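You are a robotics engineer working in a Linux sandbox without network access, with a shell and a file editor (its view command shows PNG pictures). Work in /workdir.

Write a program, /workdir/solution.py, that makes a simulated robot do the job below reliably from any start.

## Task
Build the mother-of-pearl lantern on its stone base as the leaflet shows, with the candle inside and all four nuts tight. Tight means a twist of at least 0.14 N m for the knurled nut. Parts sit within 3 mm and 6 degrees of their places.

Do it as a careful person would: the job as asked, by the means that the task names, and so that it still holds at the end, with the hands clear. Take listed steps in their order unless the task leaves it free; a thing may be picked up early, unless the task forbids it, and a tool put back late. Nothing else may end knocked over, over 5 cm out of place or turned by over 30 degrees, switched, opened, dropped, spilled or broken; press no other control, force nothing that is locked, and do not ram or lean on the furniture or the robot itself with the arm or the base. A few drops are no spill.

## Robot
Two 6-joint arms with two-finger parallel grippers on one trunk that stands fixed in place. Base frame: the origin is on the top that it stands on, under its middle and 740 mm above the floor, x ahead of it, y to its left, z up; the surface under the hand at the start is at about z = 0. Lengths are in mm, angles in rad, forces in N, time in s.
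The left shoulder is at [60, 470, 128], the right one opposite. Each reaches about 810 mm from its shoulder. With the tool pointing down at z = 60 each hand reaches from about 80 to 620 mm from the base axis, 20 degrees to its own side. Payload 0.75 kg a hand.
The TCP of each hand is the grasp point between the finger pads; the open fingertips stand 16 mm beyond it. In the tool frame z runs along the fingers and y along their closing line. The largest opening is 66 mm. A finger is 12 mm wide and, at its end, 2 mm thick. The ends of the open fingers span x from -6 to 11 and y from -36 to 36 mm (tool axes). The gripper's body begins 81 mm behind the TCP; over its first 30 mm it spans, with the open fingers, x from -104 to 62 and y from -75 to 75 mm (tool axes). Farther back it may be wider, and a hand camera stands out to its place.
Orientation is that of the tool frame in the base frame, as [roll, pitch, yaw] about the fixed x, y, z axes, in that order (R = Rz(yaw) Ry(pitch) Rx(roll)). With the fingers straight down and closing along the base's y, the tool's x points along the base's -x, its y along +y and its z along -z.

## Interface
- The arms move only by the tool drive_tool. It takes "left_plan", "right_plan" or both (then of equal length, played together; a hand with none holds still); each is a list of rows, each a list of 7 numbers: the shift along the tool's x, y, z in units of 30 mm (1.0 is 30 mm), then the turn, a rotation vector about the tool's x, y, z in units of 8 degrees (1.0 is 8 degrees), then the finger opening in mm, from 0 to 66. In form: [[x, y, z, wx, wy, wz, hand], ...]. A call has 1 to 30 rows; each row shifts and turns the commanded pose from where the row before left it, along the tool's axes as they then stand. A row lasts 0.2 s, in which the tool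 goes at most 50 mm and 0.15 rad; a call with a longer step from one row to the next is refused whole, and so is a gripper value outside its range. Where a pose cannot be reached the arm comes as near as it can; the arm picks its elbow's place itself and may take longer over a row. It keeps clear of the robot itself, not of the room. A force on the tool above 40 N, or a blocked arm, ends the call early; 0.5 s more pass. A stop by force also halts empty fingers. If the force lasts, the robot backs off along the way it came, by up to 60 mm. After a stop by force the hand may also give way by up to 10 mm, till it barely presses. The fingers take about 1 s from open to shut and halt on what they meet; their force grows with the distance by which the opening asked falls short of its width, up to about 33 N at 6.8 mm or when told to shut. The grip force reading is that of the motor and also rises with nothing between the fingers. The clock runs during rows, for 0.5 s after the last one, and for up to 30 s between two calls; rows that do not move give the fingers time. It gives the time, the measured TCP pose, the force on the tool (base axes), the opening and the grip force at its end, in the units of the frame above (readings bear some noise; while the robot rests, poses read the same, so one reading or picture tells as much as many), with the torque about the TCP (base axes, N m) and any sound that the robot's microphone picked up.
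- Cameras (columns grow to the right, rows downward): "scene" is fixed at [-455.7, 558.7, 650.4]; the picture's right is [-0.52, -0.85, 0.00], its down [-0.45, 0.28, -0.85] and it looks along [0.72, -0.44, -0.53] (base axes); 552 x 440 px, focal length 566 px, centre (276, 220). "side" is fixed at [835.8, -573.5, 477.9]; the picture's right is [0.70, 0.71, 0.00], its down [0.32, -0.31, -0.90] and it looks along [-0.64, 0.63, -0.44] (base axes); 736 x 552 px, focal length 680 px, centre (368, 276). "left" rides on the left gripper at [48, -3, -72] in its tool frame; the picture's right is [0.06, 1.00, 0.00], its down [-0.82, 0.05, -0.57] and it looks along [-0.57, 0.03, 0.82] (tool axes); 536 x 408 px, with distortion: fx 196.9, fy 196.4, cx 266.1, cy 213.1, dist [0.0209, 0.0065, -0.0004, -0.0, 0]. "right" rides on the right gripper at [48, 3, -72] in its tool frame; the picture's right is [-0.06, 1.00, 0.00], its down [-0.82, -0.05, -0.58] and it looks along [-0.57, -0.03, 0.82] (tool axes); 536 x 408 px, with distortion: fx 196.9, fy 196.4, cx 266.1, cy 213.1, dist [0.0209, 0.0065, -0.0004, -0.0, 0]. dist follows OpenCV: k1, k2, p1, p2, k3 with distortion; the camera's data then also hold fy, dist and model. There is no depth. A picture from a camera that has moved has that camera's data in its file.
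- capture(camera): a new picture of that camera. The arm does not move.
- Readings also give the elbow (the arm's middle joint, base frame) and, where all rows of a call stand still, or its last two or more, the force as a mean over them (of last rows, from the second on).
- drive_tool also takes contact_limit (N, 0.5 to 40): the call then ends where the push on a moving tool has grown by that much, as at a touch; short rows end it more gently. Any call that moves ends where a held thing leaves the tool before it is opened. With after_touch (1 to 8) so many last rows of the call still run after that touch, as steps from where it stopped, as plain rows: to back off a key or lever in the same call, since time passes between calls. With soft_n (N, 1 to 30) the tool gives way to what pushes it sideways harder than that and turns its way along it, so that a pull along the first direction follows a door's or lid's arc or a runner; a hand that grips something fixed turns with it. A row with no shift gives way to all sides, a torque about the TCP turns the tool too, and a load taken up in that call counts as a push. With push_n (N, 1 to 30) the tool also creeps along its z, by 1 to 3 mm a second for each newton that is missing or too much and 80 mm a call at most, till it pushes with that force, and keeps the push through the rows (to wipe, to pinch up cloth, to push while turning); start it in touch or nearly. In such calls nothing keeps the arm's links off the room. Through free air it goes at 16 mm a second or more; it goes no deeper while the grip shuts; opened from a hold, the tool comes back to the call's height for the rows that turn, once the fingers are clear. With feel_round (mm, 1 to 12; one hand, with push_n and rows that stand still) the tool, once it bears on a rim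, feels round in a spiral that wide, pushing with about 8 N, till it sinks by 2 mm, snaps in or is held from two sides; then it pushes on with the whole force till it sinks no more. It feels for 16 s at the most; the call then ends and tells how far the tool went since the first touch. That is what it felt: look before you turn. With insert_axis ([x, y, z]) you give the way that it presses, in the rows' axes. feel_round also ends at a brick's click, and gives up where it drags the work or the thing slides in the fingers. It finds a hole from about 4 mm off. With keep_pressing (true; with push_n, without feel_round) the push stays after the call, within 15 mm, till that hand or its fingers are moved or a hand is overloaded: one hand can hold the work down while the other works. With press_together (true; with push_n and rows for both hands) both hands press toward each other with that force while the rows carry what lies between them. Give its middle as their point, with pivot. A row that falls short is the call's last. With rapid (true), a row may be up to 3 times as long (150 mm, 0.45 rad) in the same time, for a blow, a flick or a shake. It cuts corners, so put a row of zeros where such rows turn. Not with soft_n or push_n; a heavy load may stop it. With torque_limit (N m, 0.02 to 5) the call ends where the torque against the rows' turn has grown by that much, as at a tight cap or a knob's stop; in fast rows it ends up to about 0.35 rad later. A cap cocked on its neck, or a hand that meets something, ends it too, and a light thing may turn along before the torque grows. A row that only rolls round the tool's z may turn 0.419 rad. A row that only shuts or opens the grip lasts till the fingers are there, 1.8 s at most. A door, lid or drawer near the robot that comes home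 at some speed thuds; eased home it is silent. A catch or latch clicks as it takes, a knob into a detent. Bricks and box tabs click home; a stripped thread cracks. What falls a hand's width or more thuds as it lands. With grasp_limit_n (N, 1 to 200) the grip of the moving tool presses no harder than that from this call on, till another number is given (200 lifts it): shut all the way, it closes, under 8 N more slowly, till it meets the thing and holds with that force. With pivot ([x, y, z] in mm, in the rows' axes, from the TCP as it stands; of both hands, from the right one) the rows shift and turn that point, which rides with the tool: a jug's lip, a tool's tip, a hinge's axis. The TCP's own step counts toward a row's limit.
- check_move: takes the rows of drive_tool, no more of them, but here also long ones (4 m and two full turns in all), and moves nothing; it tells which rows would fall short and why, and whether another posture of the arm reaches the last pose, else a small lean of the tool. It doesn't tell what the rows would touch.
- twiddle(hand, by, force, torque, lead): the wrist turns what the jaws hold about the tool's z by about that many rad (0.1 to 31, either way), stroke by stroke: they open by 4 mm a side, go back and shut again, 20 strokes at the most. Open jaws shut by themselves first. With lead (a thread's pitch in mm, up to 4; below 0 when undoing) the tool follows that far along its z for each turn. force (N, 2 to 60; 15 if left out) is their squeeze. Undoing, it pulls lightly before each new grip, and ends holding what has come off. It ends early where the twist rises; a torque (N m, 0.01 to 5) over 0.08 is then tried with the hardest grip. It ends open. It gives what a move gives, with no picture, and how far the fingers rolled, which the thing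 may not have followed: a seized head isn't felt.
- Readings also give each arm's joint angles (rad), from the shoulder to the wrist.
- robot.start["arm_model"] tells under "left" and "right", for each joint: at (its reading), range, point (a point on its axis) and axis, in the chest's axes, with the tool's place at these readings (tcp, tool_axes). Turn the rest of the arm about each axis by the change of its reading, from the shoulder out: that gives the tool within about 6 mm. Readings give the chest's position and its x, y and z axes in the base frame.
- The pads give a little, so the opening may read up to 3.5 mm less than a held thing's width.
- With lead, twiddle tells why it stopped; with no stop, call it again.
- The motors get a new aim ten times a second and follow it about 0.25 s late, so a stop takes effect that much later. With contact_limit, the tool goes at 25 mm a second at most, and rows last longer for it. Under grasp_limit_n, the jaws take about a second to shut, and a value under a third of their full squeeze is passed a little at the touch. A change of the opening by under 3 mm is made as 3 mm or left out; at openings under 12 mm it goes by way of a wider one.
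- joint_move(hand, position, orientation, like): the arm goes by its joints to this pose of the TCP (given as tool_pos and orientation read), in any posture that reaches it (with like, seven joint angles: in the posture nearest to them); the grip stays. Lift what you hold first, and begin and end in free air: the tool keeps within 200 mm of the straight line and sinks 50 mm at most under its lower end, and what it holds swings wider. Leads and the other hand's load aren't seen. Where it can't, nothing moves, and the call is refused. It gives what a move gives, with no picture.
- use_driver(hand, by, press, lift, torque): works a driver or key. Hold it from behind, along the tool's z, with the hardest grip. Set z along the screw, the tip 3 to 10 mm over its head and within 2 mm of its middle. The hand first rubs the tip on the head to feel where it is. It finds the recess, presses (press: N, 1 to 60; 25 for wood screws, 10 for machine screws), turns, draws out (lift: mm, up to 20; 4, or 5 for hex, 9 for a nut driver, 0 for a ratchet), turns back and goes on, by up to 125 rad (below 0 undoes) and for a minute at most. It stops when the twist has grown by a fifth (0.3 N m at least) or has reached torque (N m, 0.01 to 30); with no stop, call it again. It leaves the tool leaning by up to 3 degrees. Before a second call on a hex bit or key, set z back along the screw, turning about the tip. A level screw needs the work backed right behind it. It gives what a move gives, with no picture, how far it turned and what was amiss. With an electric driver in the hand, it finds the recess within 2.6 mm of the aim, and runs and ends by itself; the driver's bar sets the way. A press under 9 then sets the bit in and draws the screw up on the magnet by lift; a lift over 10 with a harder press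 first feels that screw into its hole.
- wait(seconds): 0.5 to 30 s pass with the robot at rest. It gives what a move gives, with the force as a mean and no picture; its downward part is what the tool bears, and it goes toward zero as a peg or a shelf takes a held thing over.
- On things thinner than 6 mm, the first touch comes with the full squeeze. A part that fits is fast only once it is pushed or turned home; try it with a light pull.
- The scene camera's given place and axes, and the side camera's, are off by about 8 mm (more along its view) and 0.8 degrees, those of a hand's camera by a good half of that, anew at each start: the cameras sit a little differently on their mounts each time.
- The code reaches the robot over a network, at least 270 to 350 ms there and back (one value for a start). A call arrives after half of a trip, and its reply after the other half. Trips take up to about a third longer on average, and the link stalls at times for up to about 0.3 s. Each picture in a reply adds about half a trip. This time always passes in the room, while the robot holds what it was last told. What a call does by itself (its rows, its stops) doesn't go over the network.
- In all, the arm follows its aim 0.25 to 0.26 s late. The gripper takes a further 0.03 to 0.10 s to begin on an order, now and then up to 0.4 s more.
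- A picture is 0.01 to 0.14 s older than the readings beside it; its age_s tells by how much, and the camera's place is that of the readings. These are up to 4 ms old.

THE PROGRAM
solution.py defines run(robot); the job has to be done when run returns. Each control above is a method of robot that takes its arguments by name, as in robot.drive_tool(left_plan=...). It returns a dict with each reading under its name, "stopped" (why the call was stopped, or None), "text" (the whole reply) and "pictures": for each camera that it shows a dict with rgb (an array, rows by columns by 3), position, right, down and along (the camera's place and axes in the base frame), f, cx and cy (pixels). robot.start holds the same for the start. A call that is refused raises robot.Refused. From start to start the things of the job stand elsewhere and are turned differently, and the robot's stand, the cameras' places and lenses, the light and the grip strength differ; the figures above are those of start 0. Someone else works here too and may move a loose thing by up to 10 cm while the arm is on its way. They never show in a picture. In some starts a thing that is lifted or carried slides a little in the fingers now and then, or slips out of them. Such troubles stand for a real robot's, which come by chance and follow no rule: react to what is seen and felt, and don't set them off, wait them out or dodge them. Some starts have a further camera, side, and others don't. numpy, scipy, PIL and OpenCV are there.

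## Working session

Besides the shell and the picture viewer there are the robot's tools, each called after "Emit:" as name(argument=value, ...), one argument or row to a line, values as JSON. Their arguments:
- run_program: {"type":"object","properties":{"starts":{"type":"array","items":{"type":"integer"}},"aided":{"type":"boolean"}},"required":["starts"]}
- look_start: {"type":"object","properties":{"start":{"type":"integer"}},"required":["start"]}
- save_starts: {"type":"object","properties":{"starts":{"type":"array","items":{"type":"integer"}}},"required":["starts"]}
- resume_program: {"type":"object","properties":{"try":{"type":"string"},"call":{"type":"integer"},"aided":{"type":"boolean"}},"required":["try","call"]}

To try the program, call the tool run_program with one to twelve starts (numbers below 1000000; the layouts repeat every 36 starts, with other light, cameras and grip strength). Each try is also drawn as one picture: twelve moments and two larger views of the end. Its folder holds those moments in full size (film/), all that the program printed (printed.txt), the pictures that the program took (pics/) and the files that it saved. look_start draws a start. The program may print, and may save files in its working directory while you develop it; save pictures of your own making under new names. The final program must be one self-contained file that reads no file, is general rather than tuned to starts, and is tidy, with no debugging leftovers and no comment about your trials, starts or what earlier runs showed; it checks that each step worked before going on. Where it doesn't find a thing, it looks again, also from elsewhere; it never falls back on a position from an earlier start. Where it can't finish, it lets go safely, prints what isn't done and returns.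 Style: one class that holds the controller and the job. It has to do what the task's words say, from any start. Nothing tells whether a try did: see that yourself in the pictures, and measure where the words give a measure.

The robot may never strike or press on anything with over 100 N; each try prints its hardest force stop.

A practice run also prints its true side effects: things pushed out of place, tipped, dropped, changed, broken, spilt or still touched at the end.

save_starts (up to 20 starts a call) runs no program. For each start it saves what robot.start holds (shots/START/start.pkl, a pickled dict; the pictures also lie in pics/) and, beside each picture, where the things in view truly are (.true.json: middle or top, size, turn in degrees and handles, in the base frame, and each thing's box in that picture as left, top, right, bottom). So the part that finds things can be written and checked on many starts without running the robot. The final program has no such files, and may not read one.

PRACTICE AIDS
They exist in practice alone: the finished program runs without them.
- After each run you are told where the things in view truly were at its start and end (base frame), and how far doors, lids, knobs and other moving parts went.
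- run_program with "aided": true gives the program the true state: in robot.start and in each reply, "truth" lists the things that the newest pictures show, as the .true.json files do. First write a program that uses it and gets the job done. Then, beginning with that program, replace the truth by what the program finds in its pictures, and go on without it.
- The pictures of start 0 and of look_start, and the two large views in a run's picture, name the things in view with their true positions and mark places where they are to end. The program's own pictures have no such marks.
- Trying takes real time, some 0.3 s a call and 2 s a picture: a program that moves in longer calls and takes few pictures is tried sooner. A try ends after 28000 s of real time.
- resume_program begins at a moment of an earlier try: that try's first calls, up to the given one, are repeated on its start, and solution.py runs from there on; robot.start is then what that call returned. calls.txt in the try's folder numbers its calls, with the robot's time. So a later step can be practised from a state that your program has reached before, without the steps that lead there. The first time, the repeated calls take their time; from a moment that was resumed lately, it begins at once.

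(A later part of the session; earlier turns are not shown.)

```bash
cd /workdir && cat src/a_geometry.py src/b_shapes.py src/c_pictures.py
```

```text
"""Builds the mother-of-pearl lantern with two soft arms and their hand cameras.

One Kalman filter holds the errors of both arms and the poses of all things.
It is fed by matching the edges of simple solid models in the hand pictures.
Grasps are planned against the same models, and a part that one arm cannot
take all the way is set down for the other. Units are mm, rad, N and s.
"""
import itertools
from types import SimpleNamespace as Record

import cv2
import numpy as np
from numpy.linalg import inv, norm
from scipy.spatial import ConvexHull
from scipy.spatial.transform import Rotation

DEG = np.pi / 180


# ---------------------------------------------------------------- poses

def shift(x=0.0, y=0.0, z=0.0):
    pose = np.eye(4)
    pose[:3, 3] = x, y, z
    return pose


def spin(axis, angle):
    """A turn about the axis x (0), y (1) or z (2)."""
    i, j = (axis + 1) % 3, (axis + 2) % 3
    pose = np.eye(4)
    pose[i, i] = pose[j, j] = np.cos(angle)
    pose[j, i], pose[i, j] = np.sin(angle), -np.sin(angle)
    return pose


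def motion(step):
    """The pose for a shift and a rotation vector."""
    pose = shift(*step[:3])
    pose[:3, :3] = cv2.Rodrigues(np.array(step[3:], float))[0]
    return pose


def step_of(pose):
    return np.r_[pose[:3, 3], Rotation.from_matrix(pose[:3, :3]).as_rotvec()]


def carry(pose, points):
    return np.asarray(points, float) @ pose[:3, :3].T + pose[:3, 3]


def adjoint(pose):
    """Takes a small motion in the pose's own axes to the outer axes."""
    turn = pose[:3, :3]
    return np.block([[turn, np.cross(pose[:3, 3], turn.T).T], [np.zeros((3, 3)), turn]])


def wrap(angle):
    return (angle + np.pi) % (2 * np.pi) - np.pi


# ---------------------------------------------------------------- arms

SHOULDERS = {"left": np.array([60.0, 470.0, 128.0]), "right": np.array([60.0, -470.0, 128.0])}
JOINT_SIGNS = {"left": np.array([-1, 1, 1, -1, 1, -1]), "right": np.ones(6)}
CAMERA_MOUNTS = {"left": motion([47.9, -3.0, -71.1, -0.4908, -0.4618, 1.4584]),
                 "right": motion([47.9, 2.8, -72.1, -0.4692, -0.4986, 1.5752])}
UPPER_ARM, ELBOW_BEND = np.hypot(60, 300), np.arctan2(60, 300)
FOREARM, HAND = 300.0, 199.8
JOINT_AXES = (2, 1, 1, 2, 1, 2)
LINKS = (shift(), shift(60, 0, 300), shift(z=FOREARM), shift(), shift(), shift(z=HAND))
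JOINT_LOW = np.array([-2.9, -1.5, 0.42, -2.0, 0.35, -2.95])
JOINT_HIGH = np.array([2.9, 1.15, 2.85, 2.0, 2.12, 2.95])

# How far a joint's command has to lead it: a constant, a part per kg m of load, and the same two toward its travel.
LEADS = np.array([[0, 0, 2.5, 0], [-4.8, -24.6, 7.8, 13.9], [-4, 0, 8, 0], [0, 0, 3.5, 0], [0, -60, 3.5, 0], [0, 0, 2.5, 0]]) * 1e-3
LEAD_SPREAD = np.diag([3e-3, 4e-3, 2e-3, 3e-3])


def chain(side, joints):
    """The frames of the six joints and, last, of the tool."""
    frames, pose = [], shift(*SHOULDERS[side])
    for axis, angle, link in zip(JOINT_AXES, joints, LINKS):
        frames.append(pose)
        pose = pose @ spin(axis, angle) @ link
    return frames + [pose]


def joints_for(side, tool, least_bend=0.0):
    """Joint angles for a tool pose; out of reach, the elbow comes out with its least bend."""
    wrist = tool[:3, 3] - HAND * tool[:3, 2] - SHOULDERS[side]
    cosine = (wrist @ wrist - UPPER_ARM ** 2 - FOREARM ** 2) / (2 * UPPER_ARM * FOREARM)
    bend = np.arccos(np.clip(cosine, -1, np.cos(least_bend)))
    waist = np.arctan2(wrist[1], wrist[0])
    shoulder = (np.arctan2(norm(wrist[:2]), wrist[2]) - ELBOW_BEND
                - np.arctan2(FOREARM * np.sin(bend), UPPER_ARM + FOREARM * np.cos(bend)))
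    rest = (spin(2, waist) @ spin(1, shoulder + bend + ELBOW_BEND))[:3, :3].T @ tool[:3, :3]
    return np.array([waist, shoulder, bend + ELBOW_BEND, np.arctan2(rest[1, 2], rest[0, 2]),
                     np.arccos(np.clip(rest[2, 2], -1, 1)), np.arctan2(rest[2, 1], -rest[2, 0])])


def joint_twists(frames):
    axes = np.array([frame[:3, axis] for frame, axis in zip(frames, JOINT_AXES)])
    return np.hstack([np.cross([frame[:3, 3] for frame in frames[:6]], axes), axes]).T


def gravity_load(frames):
    """The arm's own weight about each joint, in kg m."""
    elbow, wrist, tool = frames[2][:3, 3], frames[4][:3, 3], frames[6]
    masses = np.array([1.0, 0.6, 0.3, 0.7])
    centres = np.array([elbow, (elbow + wrist) / 2, wrist, tool[:3, 3] - 110 * tool[:3, 2]])
    twists = joint_twists(frames)
    rise = twists[2][:, None] + np.outer(twists[3], centres[:, 1]) - np.outer(twists[4], centres[:, 0])
    beyond = np.arange(4) >= np.array([0, 0, 1, 2, 3, 3])[:, None]
    return -(rise * beyond) @ masses / 1000


def lead_terms(side, joints, way):
    load = gravity_load(chain(side, joints))
    return np.c_[np.ones(6), load, way, way * abs(load)]


def raised(side, joints, rise, inward=0, ahead=0):
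    """Joint angles that lift the tool, draw it in or put it ahead; where the reach ends, it is drawn in further."""
    change = shift(ahead - inward * np.cos(joints[0]), -inward * np.sin(joints[0]), rise)
    lifted = joints_for(side, change @ chain(side, joints)[6], JOINT_LOW[2] - ELBOW_BEND)
    return np.clip(lifted, JOINT_LOW, JOINT_HIGH) if rise or inward or ahead else joints


def stride_between(side, first, second):
    """The length of a move in mm; a turn counts as the way of a point 220 mm from its axis."""
    step = step_of(inv(chain(side, first)[6]) @ chain(side, second)[6])
    return max(norm(step[:3]), 220 * norm(step[3:]), 150 * abs(second - first).max())


def outward_pose(side, reach, azimuth, height, tilt, roll):
    """A tool pose about a shoulder; the angles (degrees) count toward the other arm."""
    mirror = 1 if side == "right" else -1
    return (shift(*SHOULDERS[side][:2]) @ spin(2, mirror * azimuth * DEG) @ shift(reach, 0, height)
            @ spin(1, np.pi - tilt * DEG) @ spin(2, mirror * roll * DEG))


SURVEY = [(440, 62, 280, 0, 0), (250, 100, 270, -10, 45), (330, 50, 270, -10, 0), (330, 50, 270, -10, -45),
          (450, 30, 270, 15, 0), (400, 0, 270, 0, 45), (330, 0, 270, -10, 45), (200, -5, 270, -10, 0)]
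PARKED = (220, 0, 280, -5, 0)

# ---------------------------------------------------------------- shapes

# Each material's range of warmth (log of red over blue), redness (the share of
# it that lies between red and green) and light (log, against the table).
ANY, DARK, EBONY, WOOD, PINE, BRASS, WAX, SHELL, INLAY, PAPER, PRINT, TABLE = range(12)
COLOURS = {
    DARK: ((-0.25, 0.17), (-9.0, 9.0), (-4.0, -0.50)),
    EBONY: ((0.12, 0.90), (0.36, 1.20), (-4.0, -0.42)),
    WOOD: ((0.47, 1.50), (0.41, 0.64), (-1.3, 0.40)),
    PINE: ((0.21, 0.55), (0.22, 0.46), (-0.9, 0.50)),
    BRASS: ((0.48, 4.00), (0.11, 0.37), (-1.5, 0.65)),
    WAX: ((0.22, 1.15), (-0.15, 0.19), (-0.7, 0.80)),
    SHELL: ((-0.14, 0.42), (-9.0, 9.0), (-0.75, 0.85)),
    INLAY: ((0.38, 1.30), (0.39, 0.64), (-1.7, 0.05)),
    PAPER: ((0.00, 0.26), (-9.0, 9.0), (-0.75, 0.40)),
    PRINT: ((-0.10, 1.30), (-9.0, 9.0), (-3.0, -0.70)),
    TABLE: ((-0.40, 0.20), (-9.0, 9.0), (-1.1, 0.50)),
}


def rectangle(length, width, x=0.0, y=0.0):
    return np.array([[-1, -1], [1, -1], [1, 1], [-1, 1]]) * [length / 2, width / 2] + [x, y]


def circle(radius, x=0.0, y=0.0, count=24):
    angles = np.arange(count) * 2 * np.pi / count
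    return radius * np.c_[np.cos(angles), np.sin(angles)] + [x, y]


def level(outline, z):
    return np.c_[outline, np.full(len(outline), z)]


def lines(starts, ends):
    return [("edges", pair) for pair in np.stack([starts, ends], 1).astype(float)]


def loop(outline, z):
    return lines(level(outline, z), np.roll(level(outline, z), -1, 0))


def ring(radius, z, x=0.0, y=0.0):
    count = 24 if radius > 8 else 10
    return loop(circle(radius / np.cos(np.pi / count), x, y, count), z)


def solid(corners, material):
    corners = np.array(corners, float)
    planes = ConvexHull(corners).equations
    planes = planes[np.unique(planes.round(4) + 0.0, axis=0, return_index=True)[1]]
    touching = abs(corners @ planes[:, :3].T + planes[:, 3]) < 1e-3
    rims = [np.linspace(corners[i], corners[j], int(norm(corners[i] - corners[j]) / 5) + 2)
            for i, j in itertools.combinations(range(len(corners)), 2) if (touching[i] & touching[j]).sum() > 1]
    centre = corners.mean(0)
    return [("solids", Record(corners=corners, planes=planes, material=material, centre=centre,
                              radius=norm(corners - centre, axis=1).max(),
                              rim=np.unique(np.vstack(rims).round(2), axis=0)))]


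def prism(outline, bottom, top, material):
    return solid(np.vstack([level(outline, bottom), level(outline, top)]), material)


def block(outline, bottom, top, material):
    """A prism with all its edges."""
    return (prism(outline, bottom, top, material) + loop(outline, bottom) + loop(outline, top)
            + lines(level(outline, bottom), level(outline, top)))


def lathe(profile, material, x=0.0, y=0.0):
    """A convex turned part, from (radius, height) pairs."""
    count = 12 if max(profile)[0] > 5 else 6
    return (solid(np.vstack([level(circle(r, x, y, count), z) for r, z in profile]), material)
            + [("cones", (x, y, *low, *high)) for low, high in zip(profile, profile[1:])])


def shape(pieces, bevel=0.0, contrast=1.0):
    """A solid model; a bevel leaves it open by so much where the edges of its faces across y show."""
    parts = {key: [value for kind, value in pieces if kind == key] for key in ("edges", "cones", "solids")}
    corners = np.vstack([piece.corners for piece in parts["solids"]])
    centre = (corners.min(0) + corners.max(0)) / 2
    return Record(edges=np.reshape(parts["edges"], (-1, 2, 3)), cones=parts["cones"], solids=parts["solids"], bevel=bevel,
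                  contrast=contrast, corners=corners, centre=centre, radius=norm(corners - centre, axis=1).max(),
                  rim=np.vstack([piece.rim for piece in parts["solids"]]))


def outline_from(form, eye):
    """The edges of a shape, with the silhouettes of its round parts as seen from eye."""
    edges = [form.edges]
    for x, y, r0, z0, r1, z1 in form.cones:
        ratio = (r0 + (r1 - r0) * (eye[2] - z0) / (z1 - z0)) / (np.hypot(eye[0] - x, eye[1] - y) + 1e-6)
        if abs(ratio) < 1:
            for angle in np.arctan2(eye[1] - y, eye[0] - x) + np.arccos(ratio) * np.array([-1, 1]):
                c, s = np.cos(angle), np.sin(angle)
                edges.append([[[x + r0 * c, y + r0 * s, z0], [x + r1 * c, y + r1 * s, z1]]])
    return np.concatenate(edges)


DECK, ROD_TIP, RODS = 35.8, 153.5, rectangle(88, 88)


def base_shape():
    pieces = prism(rectangle(146, 146), 0, 24, DARK) + block(rectangle(124, 124), 24, DECK, WOOD) + ring(23.75, DECK)
    for x, y in RODS:
        pieces += (loop(rectangle(23.3, 23.3, x, y), DECK) + ring(1.8, ROD_TIP, x, y)
                   + lathe([(2.9, DECK), (2.9, ROD_TIP - 1.4), (1.8, ROD_TIP)], BRASS, x, y))
    return shape(pieces)


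def post_shape():
    side = level([[10.2, -10.2], [10.2, -3.7], [7, -3.7], [7, 3.7], [10.2, 3.7]], 0)
    grooved = np.vstack([carry(spin(2, k * np.pi / 2), side)[:, :2] for k in range(4)])
    square = rectangle(22, 22)
    return shape(prism(rectangle(21.6, 21.6), 0, 104, EBONY) + loop(grooved, 104) + ring(3.6, 104)
                 + [edge for k, edge in enumerate(loop(grooved * 1.06, 0)) if k % 5 in (0, 4)]
                 + lines(level(square, 0), level(square, 104)))


def frame_shape():
    pieces = block(rectangle(120, 120), 0, 10, WOOD) + ring(25.7, 10)
    return shape(pieces + [edge for x, y in RODS for edge in ring(3.55, 10, x, y)])


def leaflet_shape():
    """A board that leans back, on its props, with the two dark drawings of its bottom row."""
    def on_board(outline, depth):
        return carry(spin(1, 30 * DEG), np.c_[np.full(len(outline), depth), outline])

    board, drawings = rectangle(421, 301, 0, 155.5), [rectangle(68, 66.5, -125, 52), circle(31, 26, 52, 6)]
    pieces = solid(np.vstack([on_board(board, 0), level(rectangle(190, 421, 100), 0)]), PAPER)
    for outline in drawings:
        pieces += solid(np.vstack([on_board(outline, -0.3), on_board(outline, 0)]), PRINT)
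    for outline in (board, drawings[0]):
        pieces += lines(on_board(outline, -0.3), np.roll(on_board(outline, -0.3), -1, 0))
    return shape(pieces)


def finger_shape(sign):
    outer, inner = [(7.6, 3.2, 16), (17.8, 23.3, -33)], [(-1.1, -0.3, 16), (-20.7, 5.25, -35)]
    blade = outer + inner + [(-1.5, 3.2, 16), (-13, 23.3, -33), (7.6, -0.3, 16), (19, 5.25, -35)]
    knuckle = [(x, y, z) for y, z, xs in ((5.3, -35, (-21, 22)), (23, -33, (-16, 18)), (28, -43, (-22, 24)),
                                          (28, -57, (-24, 26)), (7, -57, (-27, 30)), (6.5, -45, (-27, 30))) for x in xs]
    outer, inner, blade, knuckle = (np.array(points) * [1, sign, 1] for points in (outer, inner, blade, knuckle))
    return shape(solid(blade, DARK) + solid(knuckle, DARK) + prism(rectangle(44, 22, 0, 18 * sign), -77, -57, DARK)
                 + lines([outer[0], inner[0]], [outer.mean(0), inner[1]]))


SHAPES = {
    "base": base_shape(),
    "leaflet": leaflet_shape(),
    "post rack": shape(block(rectangle(50, 220), 0, 12, PINE)
                       + [peg for y in (-81, -27, 27, 81) for peg in prism(circle(3, 0, y, 4), 12, 38, PINE)]),
    "panel rack": shape(block(rectangle(92, 190), 0, 18, PINE)),
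    "pane rack": shape(block(rectangle(92, 190), 0, 18, PINE)),
    "post": post_shape(),
    "panel": shape(block(rectangle(72, 3.8), 0, 40, INLAY), 0.3),
    "pane": shape(block(rectangle(71.6, 3.4), 0, 58, SHELL), 0.4, 0.8),
    "frame": frame_shape(),
    "cup": shape(lathe([(23, 0), (23, 20)], BRASS) + ring(23, 0) + ring(23, 20) + ring(19.1, 20)),
    "candle": shape(lathe([(18, 0), (18, 40)], WAX) + ring(18, 0) + ring(18, 40)),
    "cowl": shape(lathe([(24, 0), (24, 10)], WOOD) + lathe([(36, 10), (36, 12), (7, 30)], WOOD) + ring(36, 11)
                  + lathe([(6, 30), (9.2, 37), (7.6, 47.5), (4.7, 51)], EBONY) + ring(4.7, 51)),
    "nut": shape(lathe([(7, 0), (7, 9.6)], BRASS) + lathe([(11, 9.6), (11, 18.8), (5, 21.6)], BRASS)
                 + ring(7, 0) + ring(11, 9.6) + ring(11, 18.8), contrast=0.6),
}
FINISHED = shape(prism(rectangle(122, 122), 0, 165, ANY))
STAND = shape(prism(rectangle(140, 140), 0, 14, ANY))  # what the frame lies on at first
FINGERS = {sign: finger_shape(sign) for sign in (-1, 1)}
PALM = shape(prism(rectangle(62, 150), -130, -76, DARK) + prism(rectangle(20, 20, 52), -110, -69, DARK)
             + prism(rectangle(70, 42, -69), -135, -88, DARK) + lathe([(35, -230), (35, -130)], DARK))
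FOREARM_SHAPE = shape(lathe([(42, -FOREARM - 30), (42, 35)], DARK))
ELBOW_SHAPE = shape(prism(rectangle(110, 100, -30), -25, 25, DARK))

# What each rack holds: the kind of part, the pitch and the height of the part's foot.
RACKS = {"post rack": ("post", 54, 12), "panel rack": ("panel", 46, 5), "pane rack": ("pane", 46, 5)}
RACK_DEPTH = 13.0

# How a thing is searched for: its telling material and the turns (degrees) to begin with; a round thing has one.
< truncated lines 325-430 >
...ne, drop=0),
    "panel": Record(grasps=[grasp for tilt in (0, -6, 12, 24, 36, 48)
                            for grasp in grasps((min(tilt * 0.7, 12), 0, 42), 4, {tilt: abs(tilt) / 30}, 8)],
                    likes=turns_about_z(2), seats=[turn @ shift(0, 44, DECK) for turn in turns_about_z(4)],
                    gate=POST_TOP - DECK, guide="post", drop=48),
    "pane": Record(grasps=grasps((0, 0, 54), 4, LEANING, 8), likes=turns_about_z(2),
                   seats=[turn @ shift(0, 44, DECK + 40) for turn in turns_about_z(4)], gate=POST_TOP - DECK - 40,
                   guide="post", drop=0),
    "frame": Record(grasps=grasps((0, 42.6, 2.5), 35, {0: 0, 12: 0.3, 24: 1.0}, 7, 3, 15), likes=turns_about_z(4),
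                    seats=[shift(z=POST_TOP)], gate=ROD_TIP - POST_TOP, guide=None, drop=0),
    "nut": Record(grasps=grasps((0, 0, 22), 22, {0: 0}, ahead=0), likes=turns_about_z(24),
                  seats=[shift(x, y, POST_TOP + 10) for x, y in RODS], gate=ROD_TIP - POST_TOP - 10, guide=None, drop=0),
    "cowl": Record(grasps=grasps((0, 0, 34), 18.4, {0: 0, 12: 0.2, 24: 1.0}, 7, 1, 14), likes=turns_about_z(24),
                   seats=[shift(z=POST_TOP + 2.6)], gate=7.4, guide="frame", drop=0),
}

# Further grasps, for a part that stands where the usual ones do not get at it.
SPARE_GRASPS = {
    "cup": grasps((0, 0, 13), 46, AWKWARD, beyond=10),
    "candle": grasps((0, 0, 28), 36, AWKWARD, beyond=10),
    "post": grasps((0, 0, 98), 22, AWKWARD),
    "panel": [grasp for x in (-18, 0, 18) for grasp in grasps((x, 0, 32), 4, AWKWARD, 8, beyond=12)],
    "pane": [grasp for x in (-18, 0, 18) for grasp in grasps((x, 0, 48), 4, AWKWARD, 8, beyond=12)],
    "frame": grasps((0, 42.6, 3.5), 35, AWKWARD, 7, 3, 15),
    "nut": grasps((0, 0, 13), 22, AWKWARD | {60: 4.0}, beyond=10),
    "cowl": grasps((0, 0, 36), 18.4, AWKWARD, 7, 1, 14),
}

# Grasps by which a fallen part is turned on the table or tipped up; a plate goes by its edges onto its end first.
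TIPPING_GRASPS = {
    "cup": grasps((0, 0, 11), 46, TIPPING, beyond=6),
    "candle": grasps((0, 0, 24), 36, TIPPING, beyond=6),
    "post": grasps((0, 0, 72), 22, TIPPING, beyond=11),
    "nut": grasps((0, 0, 12), 22, TIPPING, beyond=11)
    + grasps((0, 0, 0), 21.6, {0: 1.0}, beyond=9, axes=shift(z=10.8) @ spin(0, np.pi / 2)),
} | {kind: grasps((-22, 0, height - 12), 4, {45: 0}, 8, beyond=6)
     + grasps((0, 0, 52), height, TIPPING, beyond=17, axes=inv(ON_END[kind]) @ spin(2, np.pi / 2))
     for kind, height in (("panel", 40), ("pane", 58))}

# ---------------------------------------------------------------- pictures

def camera_pose(picture):
    pose = shift(*picture["position"])
    u, _, v = np.linalg.svd(np.column_stack([picture["right"], picture["down"], picture["along"]]))
    pose[:3, :3] = u @ v
    return pose


def develop(picture):
    """Straightens a picture and rates each pixel's likeness to each material."""
    lens = np.array([[picture["f"], 0, picture["cx"]], [0, picture.get("fy", picture["f"]), picture["cy"]], [0, 0, 1]])
    height, width = picture["rgb"].shape[:2]
    u, v = cv2.initUndistortRectifyMap(lens, np.array(picture.get("dist", [0] * 5), float), None, lens,
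                                       (width, height), cv2.CV_32FC1)
    rgb = cv2.remap(np.asarray(picture["rgb"], np.float32), u, v, cv2.INTER_CUBIC, borderMode=cv2.BORDER_REPLICATE)
    red, green, blue = cv2.split(np.log(np.maximum(cv2.GaussianBlur(rgb, (0, 0), 0.7), 0) + 8))
    tones = np.stack([red - blue, red - green, green])
    grey = (abs(tones[0] - 0.05) < 0.15) & (abs(tones[1]) < 0.1) & (green > 4.7)
    table = np.median(tones[:, grey], 1) if grey.sum() > 2000 else (0.05, 0.0, 5.3)
    warmth, red_part, light = (tone - float(middle) for tone, middle in zip(tones, table))
    tones = warmth, red_part / np.maximum(warmth, 0.1), light
    likeness = np.zeros((len(COLOURS) + 1, height, width), np.float32)
    glare = np.clip((rgb[:, :, 0] - 240) / 10, 0, 1)  # where red is cut off, a thing looks less warm and less red than it is
    for material, ranges in COLOURS.items():
        inside = [np.minimum(tone - low + glare * loss * max(low, 0), high - tone) / soft
                  for tone, (low, high), soft, loss in zip(tones, ranges, (0.16, 0.08, 0.3), (0.4, 1.0, 0))]
        likeness[material] = np.clip(np.minimum.reduce(inside) + 0.5, 0, 1)
    return Record(rgb=rgb, likeness=likeness, valid=(u > 1) & (u < width - 2) & (v > 3) & (v < height - 2),
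                  focal=lens.diagonal()[:2], centre=lens[:2, 2], size=np.array([width, height]))


def project(view, points):
    return view.centre + view.focal * points[..., :2] / np.maximum(points[..., 2:], 1e-3)


def pixel(view, places):
    """Row and column indices of picture places, kept within the picture."""
    index = np.clip(np.rint(places), 0, view.size - 1).astype(int)
    return index[..., 1], index[..., 0]


def cast(view, places, scene):
    """Depth and material of what (shape, pose in the camera) pairs show at picture places."""
    rays = np.c_[(places - view.centre) / view.focal, np.ones(len(places))]
    units = rays / norm(rays, axis=1, keepdims=True)
    depth, material = np.full(len(rays), np.inf), np.full(len(rays), ANY)
    for form, pose in scene:
        eye = -pose[:3, 3] @ pose[:3, :3]
        for piece in form.solids:
            towards = pose[:3, :3] @ (piece.centre - eye)
            clear = towards @ towards - piece.radius ** 2
            near = np.flatnonzero(units @ towards > (np.sqrt(clear) if clear > 0 else -np.inf))
            if len(near):
                slope = piece.planes[:, :3] @ (rays[near] @ pose[:3, :3]).T
                slope[abs(slope) < 1e-9] = 1e-9
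                cross = -(piece.planes[:, :3] @ eye + piece.planes[:, 3])[:, None] / slope
                enter, leave = np.where(slope < 0, cross, -1e9).max(0), np.where(slope > 0, cross, 1e9).min(0)
                hit = (enter > 0) & (enter < leave) & (enter < depth[near])
                depth[near[hit]], material[near[hit]] = enter[hit], piece.material
    return depth, material


def paint(view, scene, canvas, origin=(0, 0), scale=1.0):
    """Draws the materials of (shape, pose in the camera) pairs, later ones on top."""
    for form, pose in scene:
        for piece in form.solids:
            corners = carry(pose, piece.corners)
            if corners[:, 2].min() < 5:
                corners = carry(pose, piece.rim)
                corners = corners[corners[:, 2] > 5]
            if len(corners) > 2:
                hull = cv2.convexHull(np.rint((project(view, corners) - origin) * scale * 16).astype(np.int32))
                cv2.fillConvexPoly(canvas, hull, int(piece.material), cv2.LINE_8, 4)
    return canvas


def edge_samples(view, form, pose):
    """Points along a shape's edges, some 5 pixels apart: their places, normals, weights and play by a bevel."""
    edges = carry(pose, outline_from(form, inv(pose)[:3, 3]))
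    span = edges[:, 1] - edges[:, 0]
    counts = np.clip(norm(span, axis=1) * view.focal[0] / np.maximum(edges[:, :, 2].mean(1), 30) / 5, 1, 40).astype(int)
    which = np.repeat(np.arange(len(edges)), counts)
    share = (np.arange(len(which)) - np.repeat(np.cumsum(counts) - counts, counts) + 0.5) / counts[which]
    points = edges[which, 0] + share[:, None] * span[which]
    places = project(view, points)
    along = (project(view, points + 0.01 * span[which] / counts[which, None]) - places) * 100
    length = norm(along, axis=1) + 1e-9
    keep = ((points[:, 2] > 15) & (length > 0.5) & (places > 2).all(1) & (places < view.size - 3).all(1)
            & view.valid[pixel(view, places)])
    normals = np.c_[-along[:, 1], along[:, 0]] / length[:, None]
    plays = form.bevel * np.outer(np.sign((points - pose[:3, 3]) @ pose[:3, 1]), pose[:3, 1])
    return points[keep], places[keep], normals[keep], np.minimum(length[keep] / 5, 1), plays[keep]


def edge_candidates(view, places, normals, sides, reach):
    """Offsets and merits of the likeliest edges across each sample, given the materials on its two sides."""
    steps = np.arange(-reach - 3, reach + 3.1, 0.5)
    across = places[:, None] + steps[:, None] * normals[:, None]
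    profile = 0
    for aside in (-1.3, 0, 1.3):
        where = (across + aside * normals[:, None, ::-1] * [1, -1]).astype(np.float32)
        profile = profile + cv2.remap(view.rgb, where, None, cv2.INTER_CUBIC, borderMode=cv2.BORDER_REPLICATE) / 3
    slope = norm(cv2.filter2D(profile, -1, np.array([[-0.1, -0.35, -0.5, 0, 0.5, 0.35, 0.1]]) * 2 / 3), axis=2)
    index = pixel(view, across)
    before, after = (view.likeness[(side[:, None], *index)] for side in sides)
    unlike_table = (sides != SHELL)[:, :, None]
    fit_before = np.where(sides[0][:, None] == ANY, 1 - after * unlike_table[1], before)[:, :-8]
    fit_after = np.where(sides[1][:, None] == ANY, 1 - before * unlike_table[0], after)[:, 8:]
    left, middle, right = slope[:, 3:-5], slope[:, 4:-4], slope[:, 5:-3]
    merit = ((middle > left) & (middle >= right)) * view.valid[index][:, 4:-4] * middle ** 2 / (middle ** 2 + 12 ** 2)
    merit = merit * (0.3 + 0.7 * fit_before) * (0.3 + 0.7 * fit_after)
    offsets = steps[4:-4] + 0.25 * np.clip((left - right) / (left - 2 * middle + right - 1e-6), -1, 1)
    best = np.argsort(-merit, axis=1)[:, :3 + int(reach) // 5]
    return np.take_along_axis(offsets, best, 1), np.take_along_axis(merit, best, 1)


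def settle_edges(edges, guess, blurs):
    """Moves an estimate (in units of its own spread) to where the edges agree; gives it with its worth."""
    for blur in blurs:
        miss = edges.offsets - (edges.gain @ guess)[:, None]
        votes = edges.merits * np.exp(-0.5 * (miss / blur) ** 2)
        total = votes.sum(1) + 0.12
        weight = edges.weights / total / max(blur, 0.8) ** 2
        certainty = np.eye(len(guess)) + edges.gain.T @ (edges.gain * (weight * votes.sum(1))[:, None])
        guess = guess + np.linalg.solve(certainty, edges.gain.T @ (weight * (votes * miss).sum(1)) - guess)
    return Record(guess=guess, certainty=certainty, support=votes.max(1),
                  worth=edges.weights @ np.log(total) - 0.5 * guess @ guess)


def match_edges(edges, spread, rng):
    """The best agreement of the edges within the estimate's spread (in pixels)."""
    starts = np.zeros((1, edges.gain.shape[1]))
    blur = float(np.clip(spread / 3, 1.2, 3.5))
    if spread > 1.2:
        _, sizes, ways = np.linalg.svd(edges.gain, full_matrices=False)
        ways = ways[:max(1, (sizes / np.sqrt(len(edges.gain)) > blur / 3).sum())]
        trials = rng.normal(0, 1.3, (600, len(ways))) @ ways
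        some = slice(None, None, len(edges.gain) // 150 + 1)
        miss = edges.offsets[some] - (trials @ edges.gain[some].T)[:, :, None]
        worth = np.log((edges.merits[some] * np.exp(-0.5 * (miss / blur) ** 2)).max(2) + 0.12) @ edges.weights[some]
        starts = np.vstack([starts, trials[np.argsort(0.3 * (trials ** 2).sum(1) - worth)[:5]]])
    return max((settle_edges(edges, start, np.geomspace(blur, 0.7, 9)) for start in starts), key=lambda fit: fit.worth)


BORDER = 60


def unexplained(view, scene):
    """At half size and with a border: how much each pixel speaks for each material, and where nothing known is."""
    size = tuple(view.size // 2)
    free = (cv2.dilate(paint(view, scene, np.zeros(size[::-1], np.uint8), 0.5, 0.5), np.ones((3, 3))) == 0) & view.valid[::2, ::2]
    evidence = np.array([1.6 * cv2.resize(layer, size, interpolation=cv2.INTER_AREA) - 0.6 for layer in view.likeness])
    return np.pad(evidence * free, ((0, 0), (BORDER, BORDER), (BORDER, BORDER))), np.pad(free, BORDER)


def rate_pose(view, search, pose):
    """How well a thing in a pose covers its materials, with bare table around it; up to 1."""
    pose = search.to_camera @ pose
    places = project(view, carry(pose, search.corners)) / 2 + BORDER
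    left, top = np.clip(places.min(0) - 4, 0, np.array(search.free.shape[::-1]) - 1).astype(int)
    right, bottom = np.clip(places.max(0) + 6, (left + 1, top + 1), search.free.shape[::-1]).astype(int)
    drawn = paint(view, [(form, pose @ slot) for form, slot in search.members],
                  np.zeros((bottom - top, right - left), np.uint8), (np.array([left, top]) - BORDER) * 2 + 0.5, 0.5)
    window, free = search.evidence[:, top:bottom, left:right], search.free[top:bottom, left:right]
    sums = np.bincount(drawn.ravel(), np.take_along_axis(window, drawn[None], 0).ravel(), len(window))
    counts = np.bincount(drawn[free], minlength=len(window))
    counts[search.telling] = np.count_nonzero(drawn == search.telling)
    if counts[search.telling] < 6:
        return -1.0
    roots = np.sqrt(counts[1:])
    around = (cv2.dilate(drawn, np.ones((7, 7))) > 0) & (cv2.dilate(drawn, np.ones((3, 3))) == 0)
    bare = window[TABLE][around].sum() / max(around.sum(), 1)
    return (sums[1:] / np.maximum(roots, 1)).sum() / roots.sum() - 0.45 * (1 - bare)


def best_poses(view, search, rest, turns):
    """The best rated poses of a thing that rests on the table in a given way."""
    def pose_at(place):
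        return shift(*place[:2]) @ spin(2, place[2]) @ rest

    def climb(place, worth):
        stride = np.array([grid / 2, grid / 2, 7 * DEG])
        while stride[0] > 1:
            tries = [place + sign * step for step in np.diag(stride)[:3 if len(turns) > 1 else 2] for sign in (-1, 1)]
            rates = [rate_pose(view, search, pose_at(other)) for other in tries]
            if max(rates) > worth + 1e-3:
                worth, place = max(rates), tries[int(np.argmax(rates))]
            else:
                stride = stride / 2
        return worth, pose_at(place)

    form = search.members[0][0]
    mark = max((piece for piece in form.solids if piece.material == search.telling), key=lambda piece: piece.radius)
    grid = float(np.clip(mark.radius / 3, 7, 22))
    spots = np.mgrid[-90:680:grid, search.sides[0]:search.sides[1]:grid].reshape(2, -1).T
    marks = carry(search.to_camera, level(spots, carry(rest, mark.centre)[2]))
    rows, columns = pixel(view, project(view, marks))
    smooth = cv2.blur(np.maximum(search.evidence[search.telling], 0), (int(grid / 2) | 1,) * 2)
    spots = spots[(smooth[rows // 2 + BORDER, columns // 2 + BORDER] > 0.3) & (marks[:, 2] > 60) & (norm(marks, axis=1) < 600)
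                  & (rows % (view.size[1] - 1) > 0) & (columns % (view.size[0] - 1) > 0)]
    seeds = np.reshape([(*(spot - carry(spin(2, turn) @ rest, mark.centre)[:2]), turn)
                        for spot in spots for turn in turns], (-1, 3))
    rates = np.array([rate_pose(view, search, pose_at(seed)) for seed in seeds])
    found = []
    while len(found) < 4 and len(seeds) and rates.max() > 0.05:
        seed = seeds[rates.argmax()]
        found.append(climb(seed, rates.max()))
        rates[norm(seeds[:, :2] - seed[:2], axis=1) < 1.5 * grid] = -1
    return found
```

```bash
cd /workdir && sed -n 175,290p src/b_shapes.py
```

```text
# What each rack holds: the kind of part, the pitch and the height of the part's foot.
RACKS = {"post rack": ("post", 54, 12), "panel rack": ("panel", 46, 5), "pane rack": ("pane", 46, 5)}
RACK_DEPTH = 13.0

# How a thing is searched for: its telling material and the turns (degrees) to begin with; a round thing has one.
QUARTER, HALF = (0, 22, 45, 68), range(0, 180, 20)
LOOKS = {"base": (WOOD, QUARTER), "leaflet": (PRINT, (-12, 0, 12)), "post rack": (PINE, HALF),
         "panel rack": (PINE, HALF), "pane rack": (PINE, HALF), "frame": (WOOD, QUARTER), "cowl": (WOOD, (0,)),
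         "candle": (WAX, (0,)), "cup": (BRASS, (0,)), "nut": (BRASS, (0,)),
         "post": (EBONY, QUARTER), "panel": (INLAY, HALF), "pane": (SHELL, HALF)}


def lying(radius, length, slope=0.0):
    """A part on its side, its middle over the origin; the slope is that of its axis, up from the rim of its foot."""
    return shift(-length / 2 * np.cos(slope), 0, radius * np.cos(slope)) @ spin(1, np.pi / 2 - slope)


# The ways in which a thing may rest on the table, each with its rank: how many quarter turns it is from upright.
# A part is set down in the last way of its rank.
RESTS = {kind: [(0, shift())] for kind in SHAPES} | {
    "frame": [(0, shift(z=14)), (0, shift())],
    "nut": [(0, shift()), (1, lying(7, 21.6, 22.6 * DEG)), (1, lying(11, 21.6)), (2, shift(z=21.6) @ spin(1, np.pi))],
    "cup": [(0, shift()), (1, lying(23, 20))],
    "candle": [(0, shift()), (1, lying(18, 40))],
    "post": [(0, shift()), (1, lying(11, 104))],
    "panel": [(0, shift()), (2, shift(0, 20, 2) @ spin(0, np.pi / 2))],
    "pane": [(0, shift()), (2, shift(0, 29, 2) @ spin(0, np.pi / 2))],
}
ON_END = {"panel": lying(36, 40), "pane": lying(36, 58)}


def rack_slots(kind):
    _, pitch, foot = RACKS[kind]
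    return [shift(0, pitch * (k - 1.5), foot) for k in range(4)]


FIXTURES = shape(lathe([(50, 0), (50, 75)], DARK) + lathe([(30, 75), (30, 600)], DARK)
                 + [piece for x, y, _ in SHOULDERS.values()
                    for piece in lathe([(105, 0), (105, 25)], DARK, x, y) + lathe([(75, 25), (75, 130)], DARK, x, y)])
GUARDS = shape([piece for x, y, _ in SHOULDERS.values() for piece in prism(circle(113, x, y), 0, 100, ANY)])

# The room, counted from the middle of the table: the table's half width and the face of the house on its right.
TABLE_SIDE, HOUSE = 620.0, -700.0
WALL = shape(prism(rectangle(900, 40, -30, HOUSE - 20), 0, 600, ANY))


def pack(scene):
    """The solids of (shape, pose) pairs, laid out for quick distances."""
    pieces = [Record(planes=piece.planes @ inv(pose), corners=carry(pose, piece.corners), rim=carry(pose, piece.rim))
              for form, pose in scene for piece in form.solids]
    planes, corners = [piece.planes for piece in pieces], [piece.corners for piece in pieces]
    return Record(pieces=pieces, planes=np.vstack(planes), corners=np.vstack(corners),
                  first_planes=np.cumsum([0, *map(len, planes)])[:-1], first_corners=np.cumsum([0, *map(len, corners)])[:-1])


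FOREARM_PACK, GUARD_PACK = pack([(FOREARM_SHAPE, shift())]), pack([(GUARDS, shift())])


def clearance(mover, pose, world, enough):
    """The gap between a pack in a pose and another pack, or a value of at least `enough`."""
    def heights(planes, place, points):
        planes = planes @ place
        return planes[:, :3] @ points.T + planes[:, 3:]

    def parted(first, place, second):
        lowest = np.minimum.reduceat(heights(first.planes, place, second.corners), second.first_corners, 1)
        return np.maximum.reduceat(lowest, first.first_planes, 0)

    back = inv(pose)
    bounds = np.maximum(parted(mover, back, world), parted(world, pose, mover).T)
    for index in np.argsort(bounds, axis=None):
        i, j = divmod(index, bounds.shape[1])
        if bounds[i, j] >= enough or enough < -2:
            break
        own, other = mover.pieces[i], world.pieces[j]
        near = min(heights(own.planes, back, other.rim).max(0).min(), heights(other.planes, pose, own.rim).max(0).min())
        enough = min(enough, max(near, bounds[i, j]))
    return enough


# ---------------------------------------------------------------- the parts and their places

def grasps(point, width, tilts, gap=7.0, ahead=2.0, beyond=0.0, axes=shift()):
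    """Ways to hold a part across its y: a place on the pads (ahead of and beyond the TCP) comes to a point of it."""
    return [Record(tool=axes @ shift(*point) @ spin(1, np.pi - tilt * DEG) @ shift(-ahead, 0, -beyond), width=width,
                   opening=min(width + 2 * gap, 66.0), cost=cost, give=0) for tilt, cost in tilts.items()]


def turns_about_z(count):
    return [spin(2, k * 2 * np.pi / count) for k in range(count)]


POST_FOOT, POST_TOP = 31.0, 135.0
PLATES = ("panel", "pane")

# A nut: the height of its knurl, the thread's length and pitch, and the wrist's turn to either side in a stroke.
KNURL, THREAD, PITCH, STROKE = 14.0, 5.5, 1.0, 2.7
LEAST_TWIST, AMPLE_TWIST = 0.18, 0.25  # N m as read: the wrist's friction comes on top of the 0.14 N m that are asked
LEANING = {0: 0.3, 12: 0.0, 24: 0.4, 36: 1.5, -12: 1.0}
AWKWARD = {-24: 3.0, -12: 2.0, 0: 2.0, 12: 2.0, 24: 2.0, 36: 2.5, 48: 3.0}
TIPPING = {-132: 0.0, -60: 0.5, -45: 0.0, -30: 0.0, 30: 0.0, 45: 0.0, 60: 0.5, 90: 0.0, 132: 0.0}

# In the leaflet's order. Seats are in the base's frame; the gate is the height above a seat at which the part has to
# find an opening; the guide is the kind of part that forms that opening; a part may slide its last mm (drop) by itself.
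PARTS = {
    "cup": Record(grasps=grasps((0, 0, 25), 46, {0: 0, -5: 0.2, 5: 0.2}), likes=turns_about_z(24),
                  seats=[shift(z=30)], gate=5.8, guide=None, drop=0),
    "candle": Record(grasps=grasps((0, 0, 38), 36, {0: 0, -7: 0.2, 7: 0.1}), likes=turns_about_z(24),
                     seats=[shift(z=34)], gate=16, guide="cup", drop=0),
    "post": Record(grasps=grasps((0, 0, 91), 22, LEANING), likes=turns_about_z(4),
                   seats=[shift(x, y, POST_FOOT) for x, y in RODS], gate=ROD_TIP - POST_FOOT, guide=None, drop=0),
    "panel": Record(grasps=[grasp for tilt in (0, -6, 12, 24, 36, 48)
                            for grasp in grasps((min(tilt * 0.7, 12), 0, 42), 4, {tilt: abs(tilt) / 30}, 8)],
                    likes=turns_about_z(2), seats=[turn @ shift(0, 44, DECK) for turn in turns_about_z(4)],
                    gate=POST_TOP - DECK, guide="post", drop=48),
    "pane": Record(grasps=grasps((0, 0, 54), 4, LEANING, 8), likes=turns_about_z(2),
```

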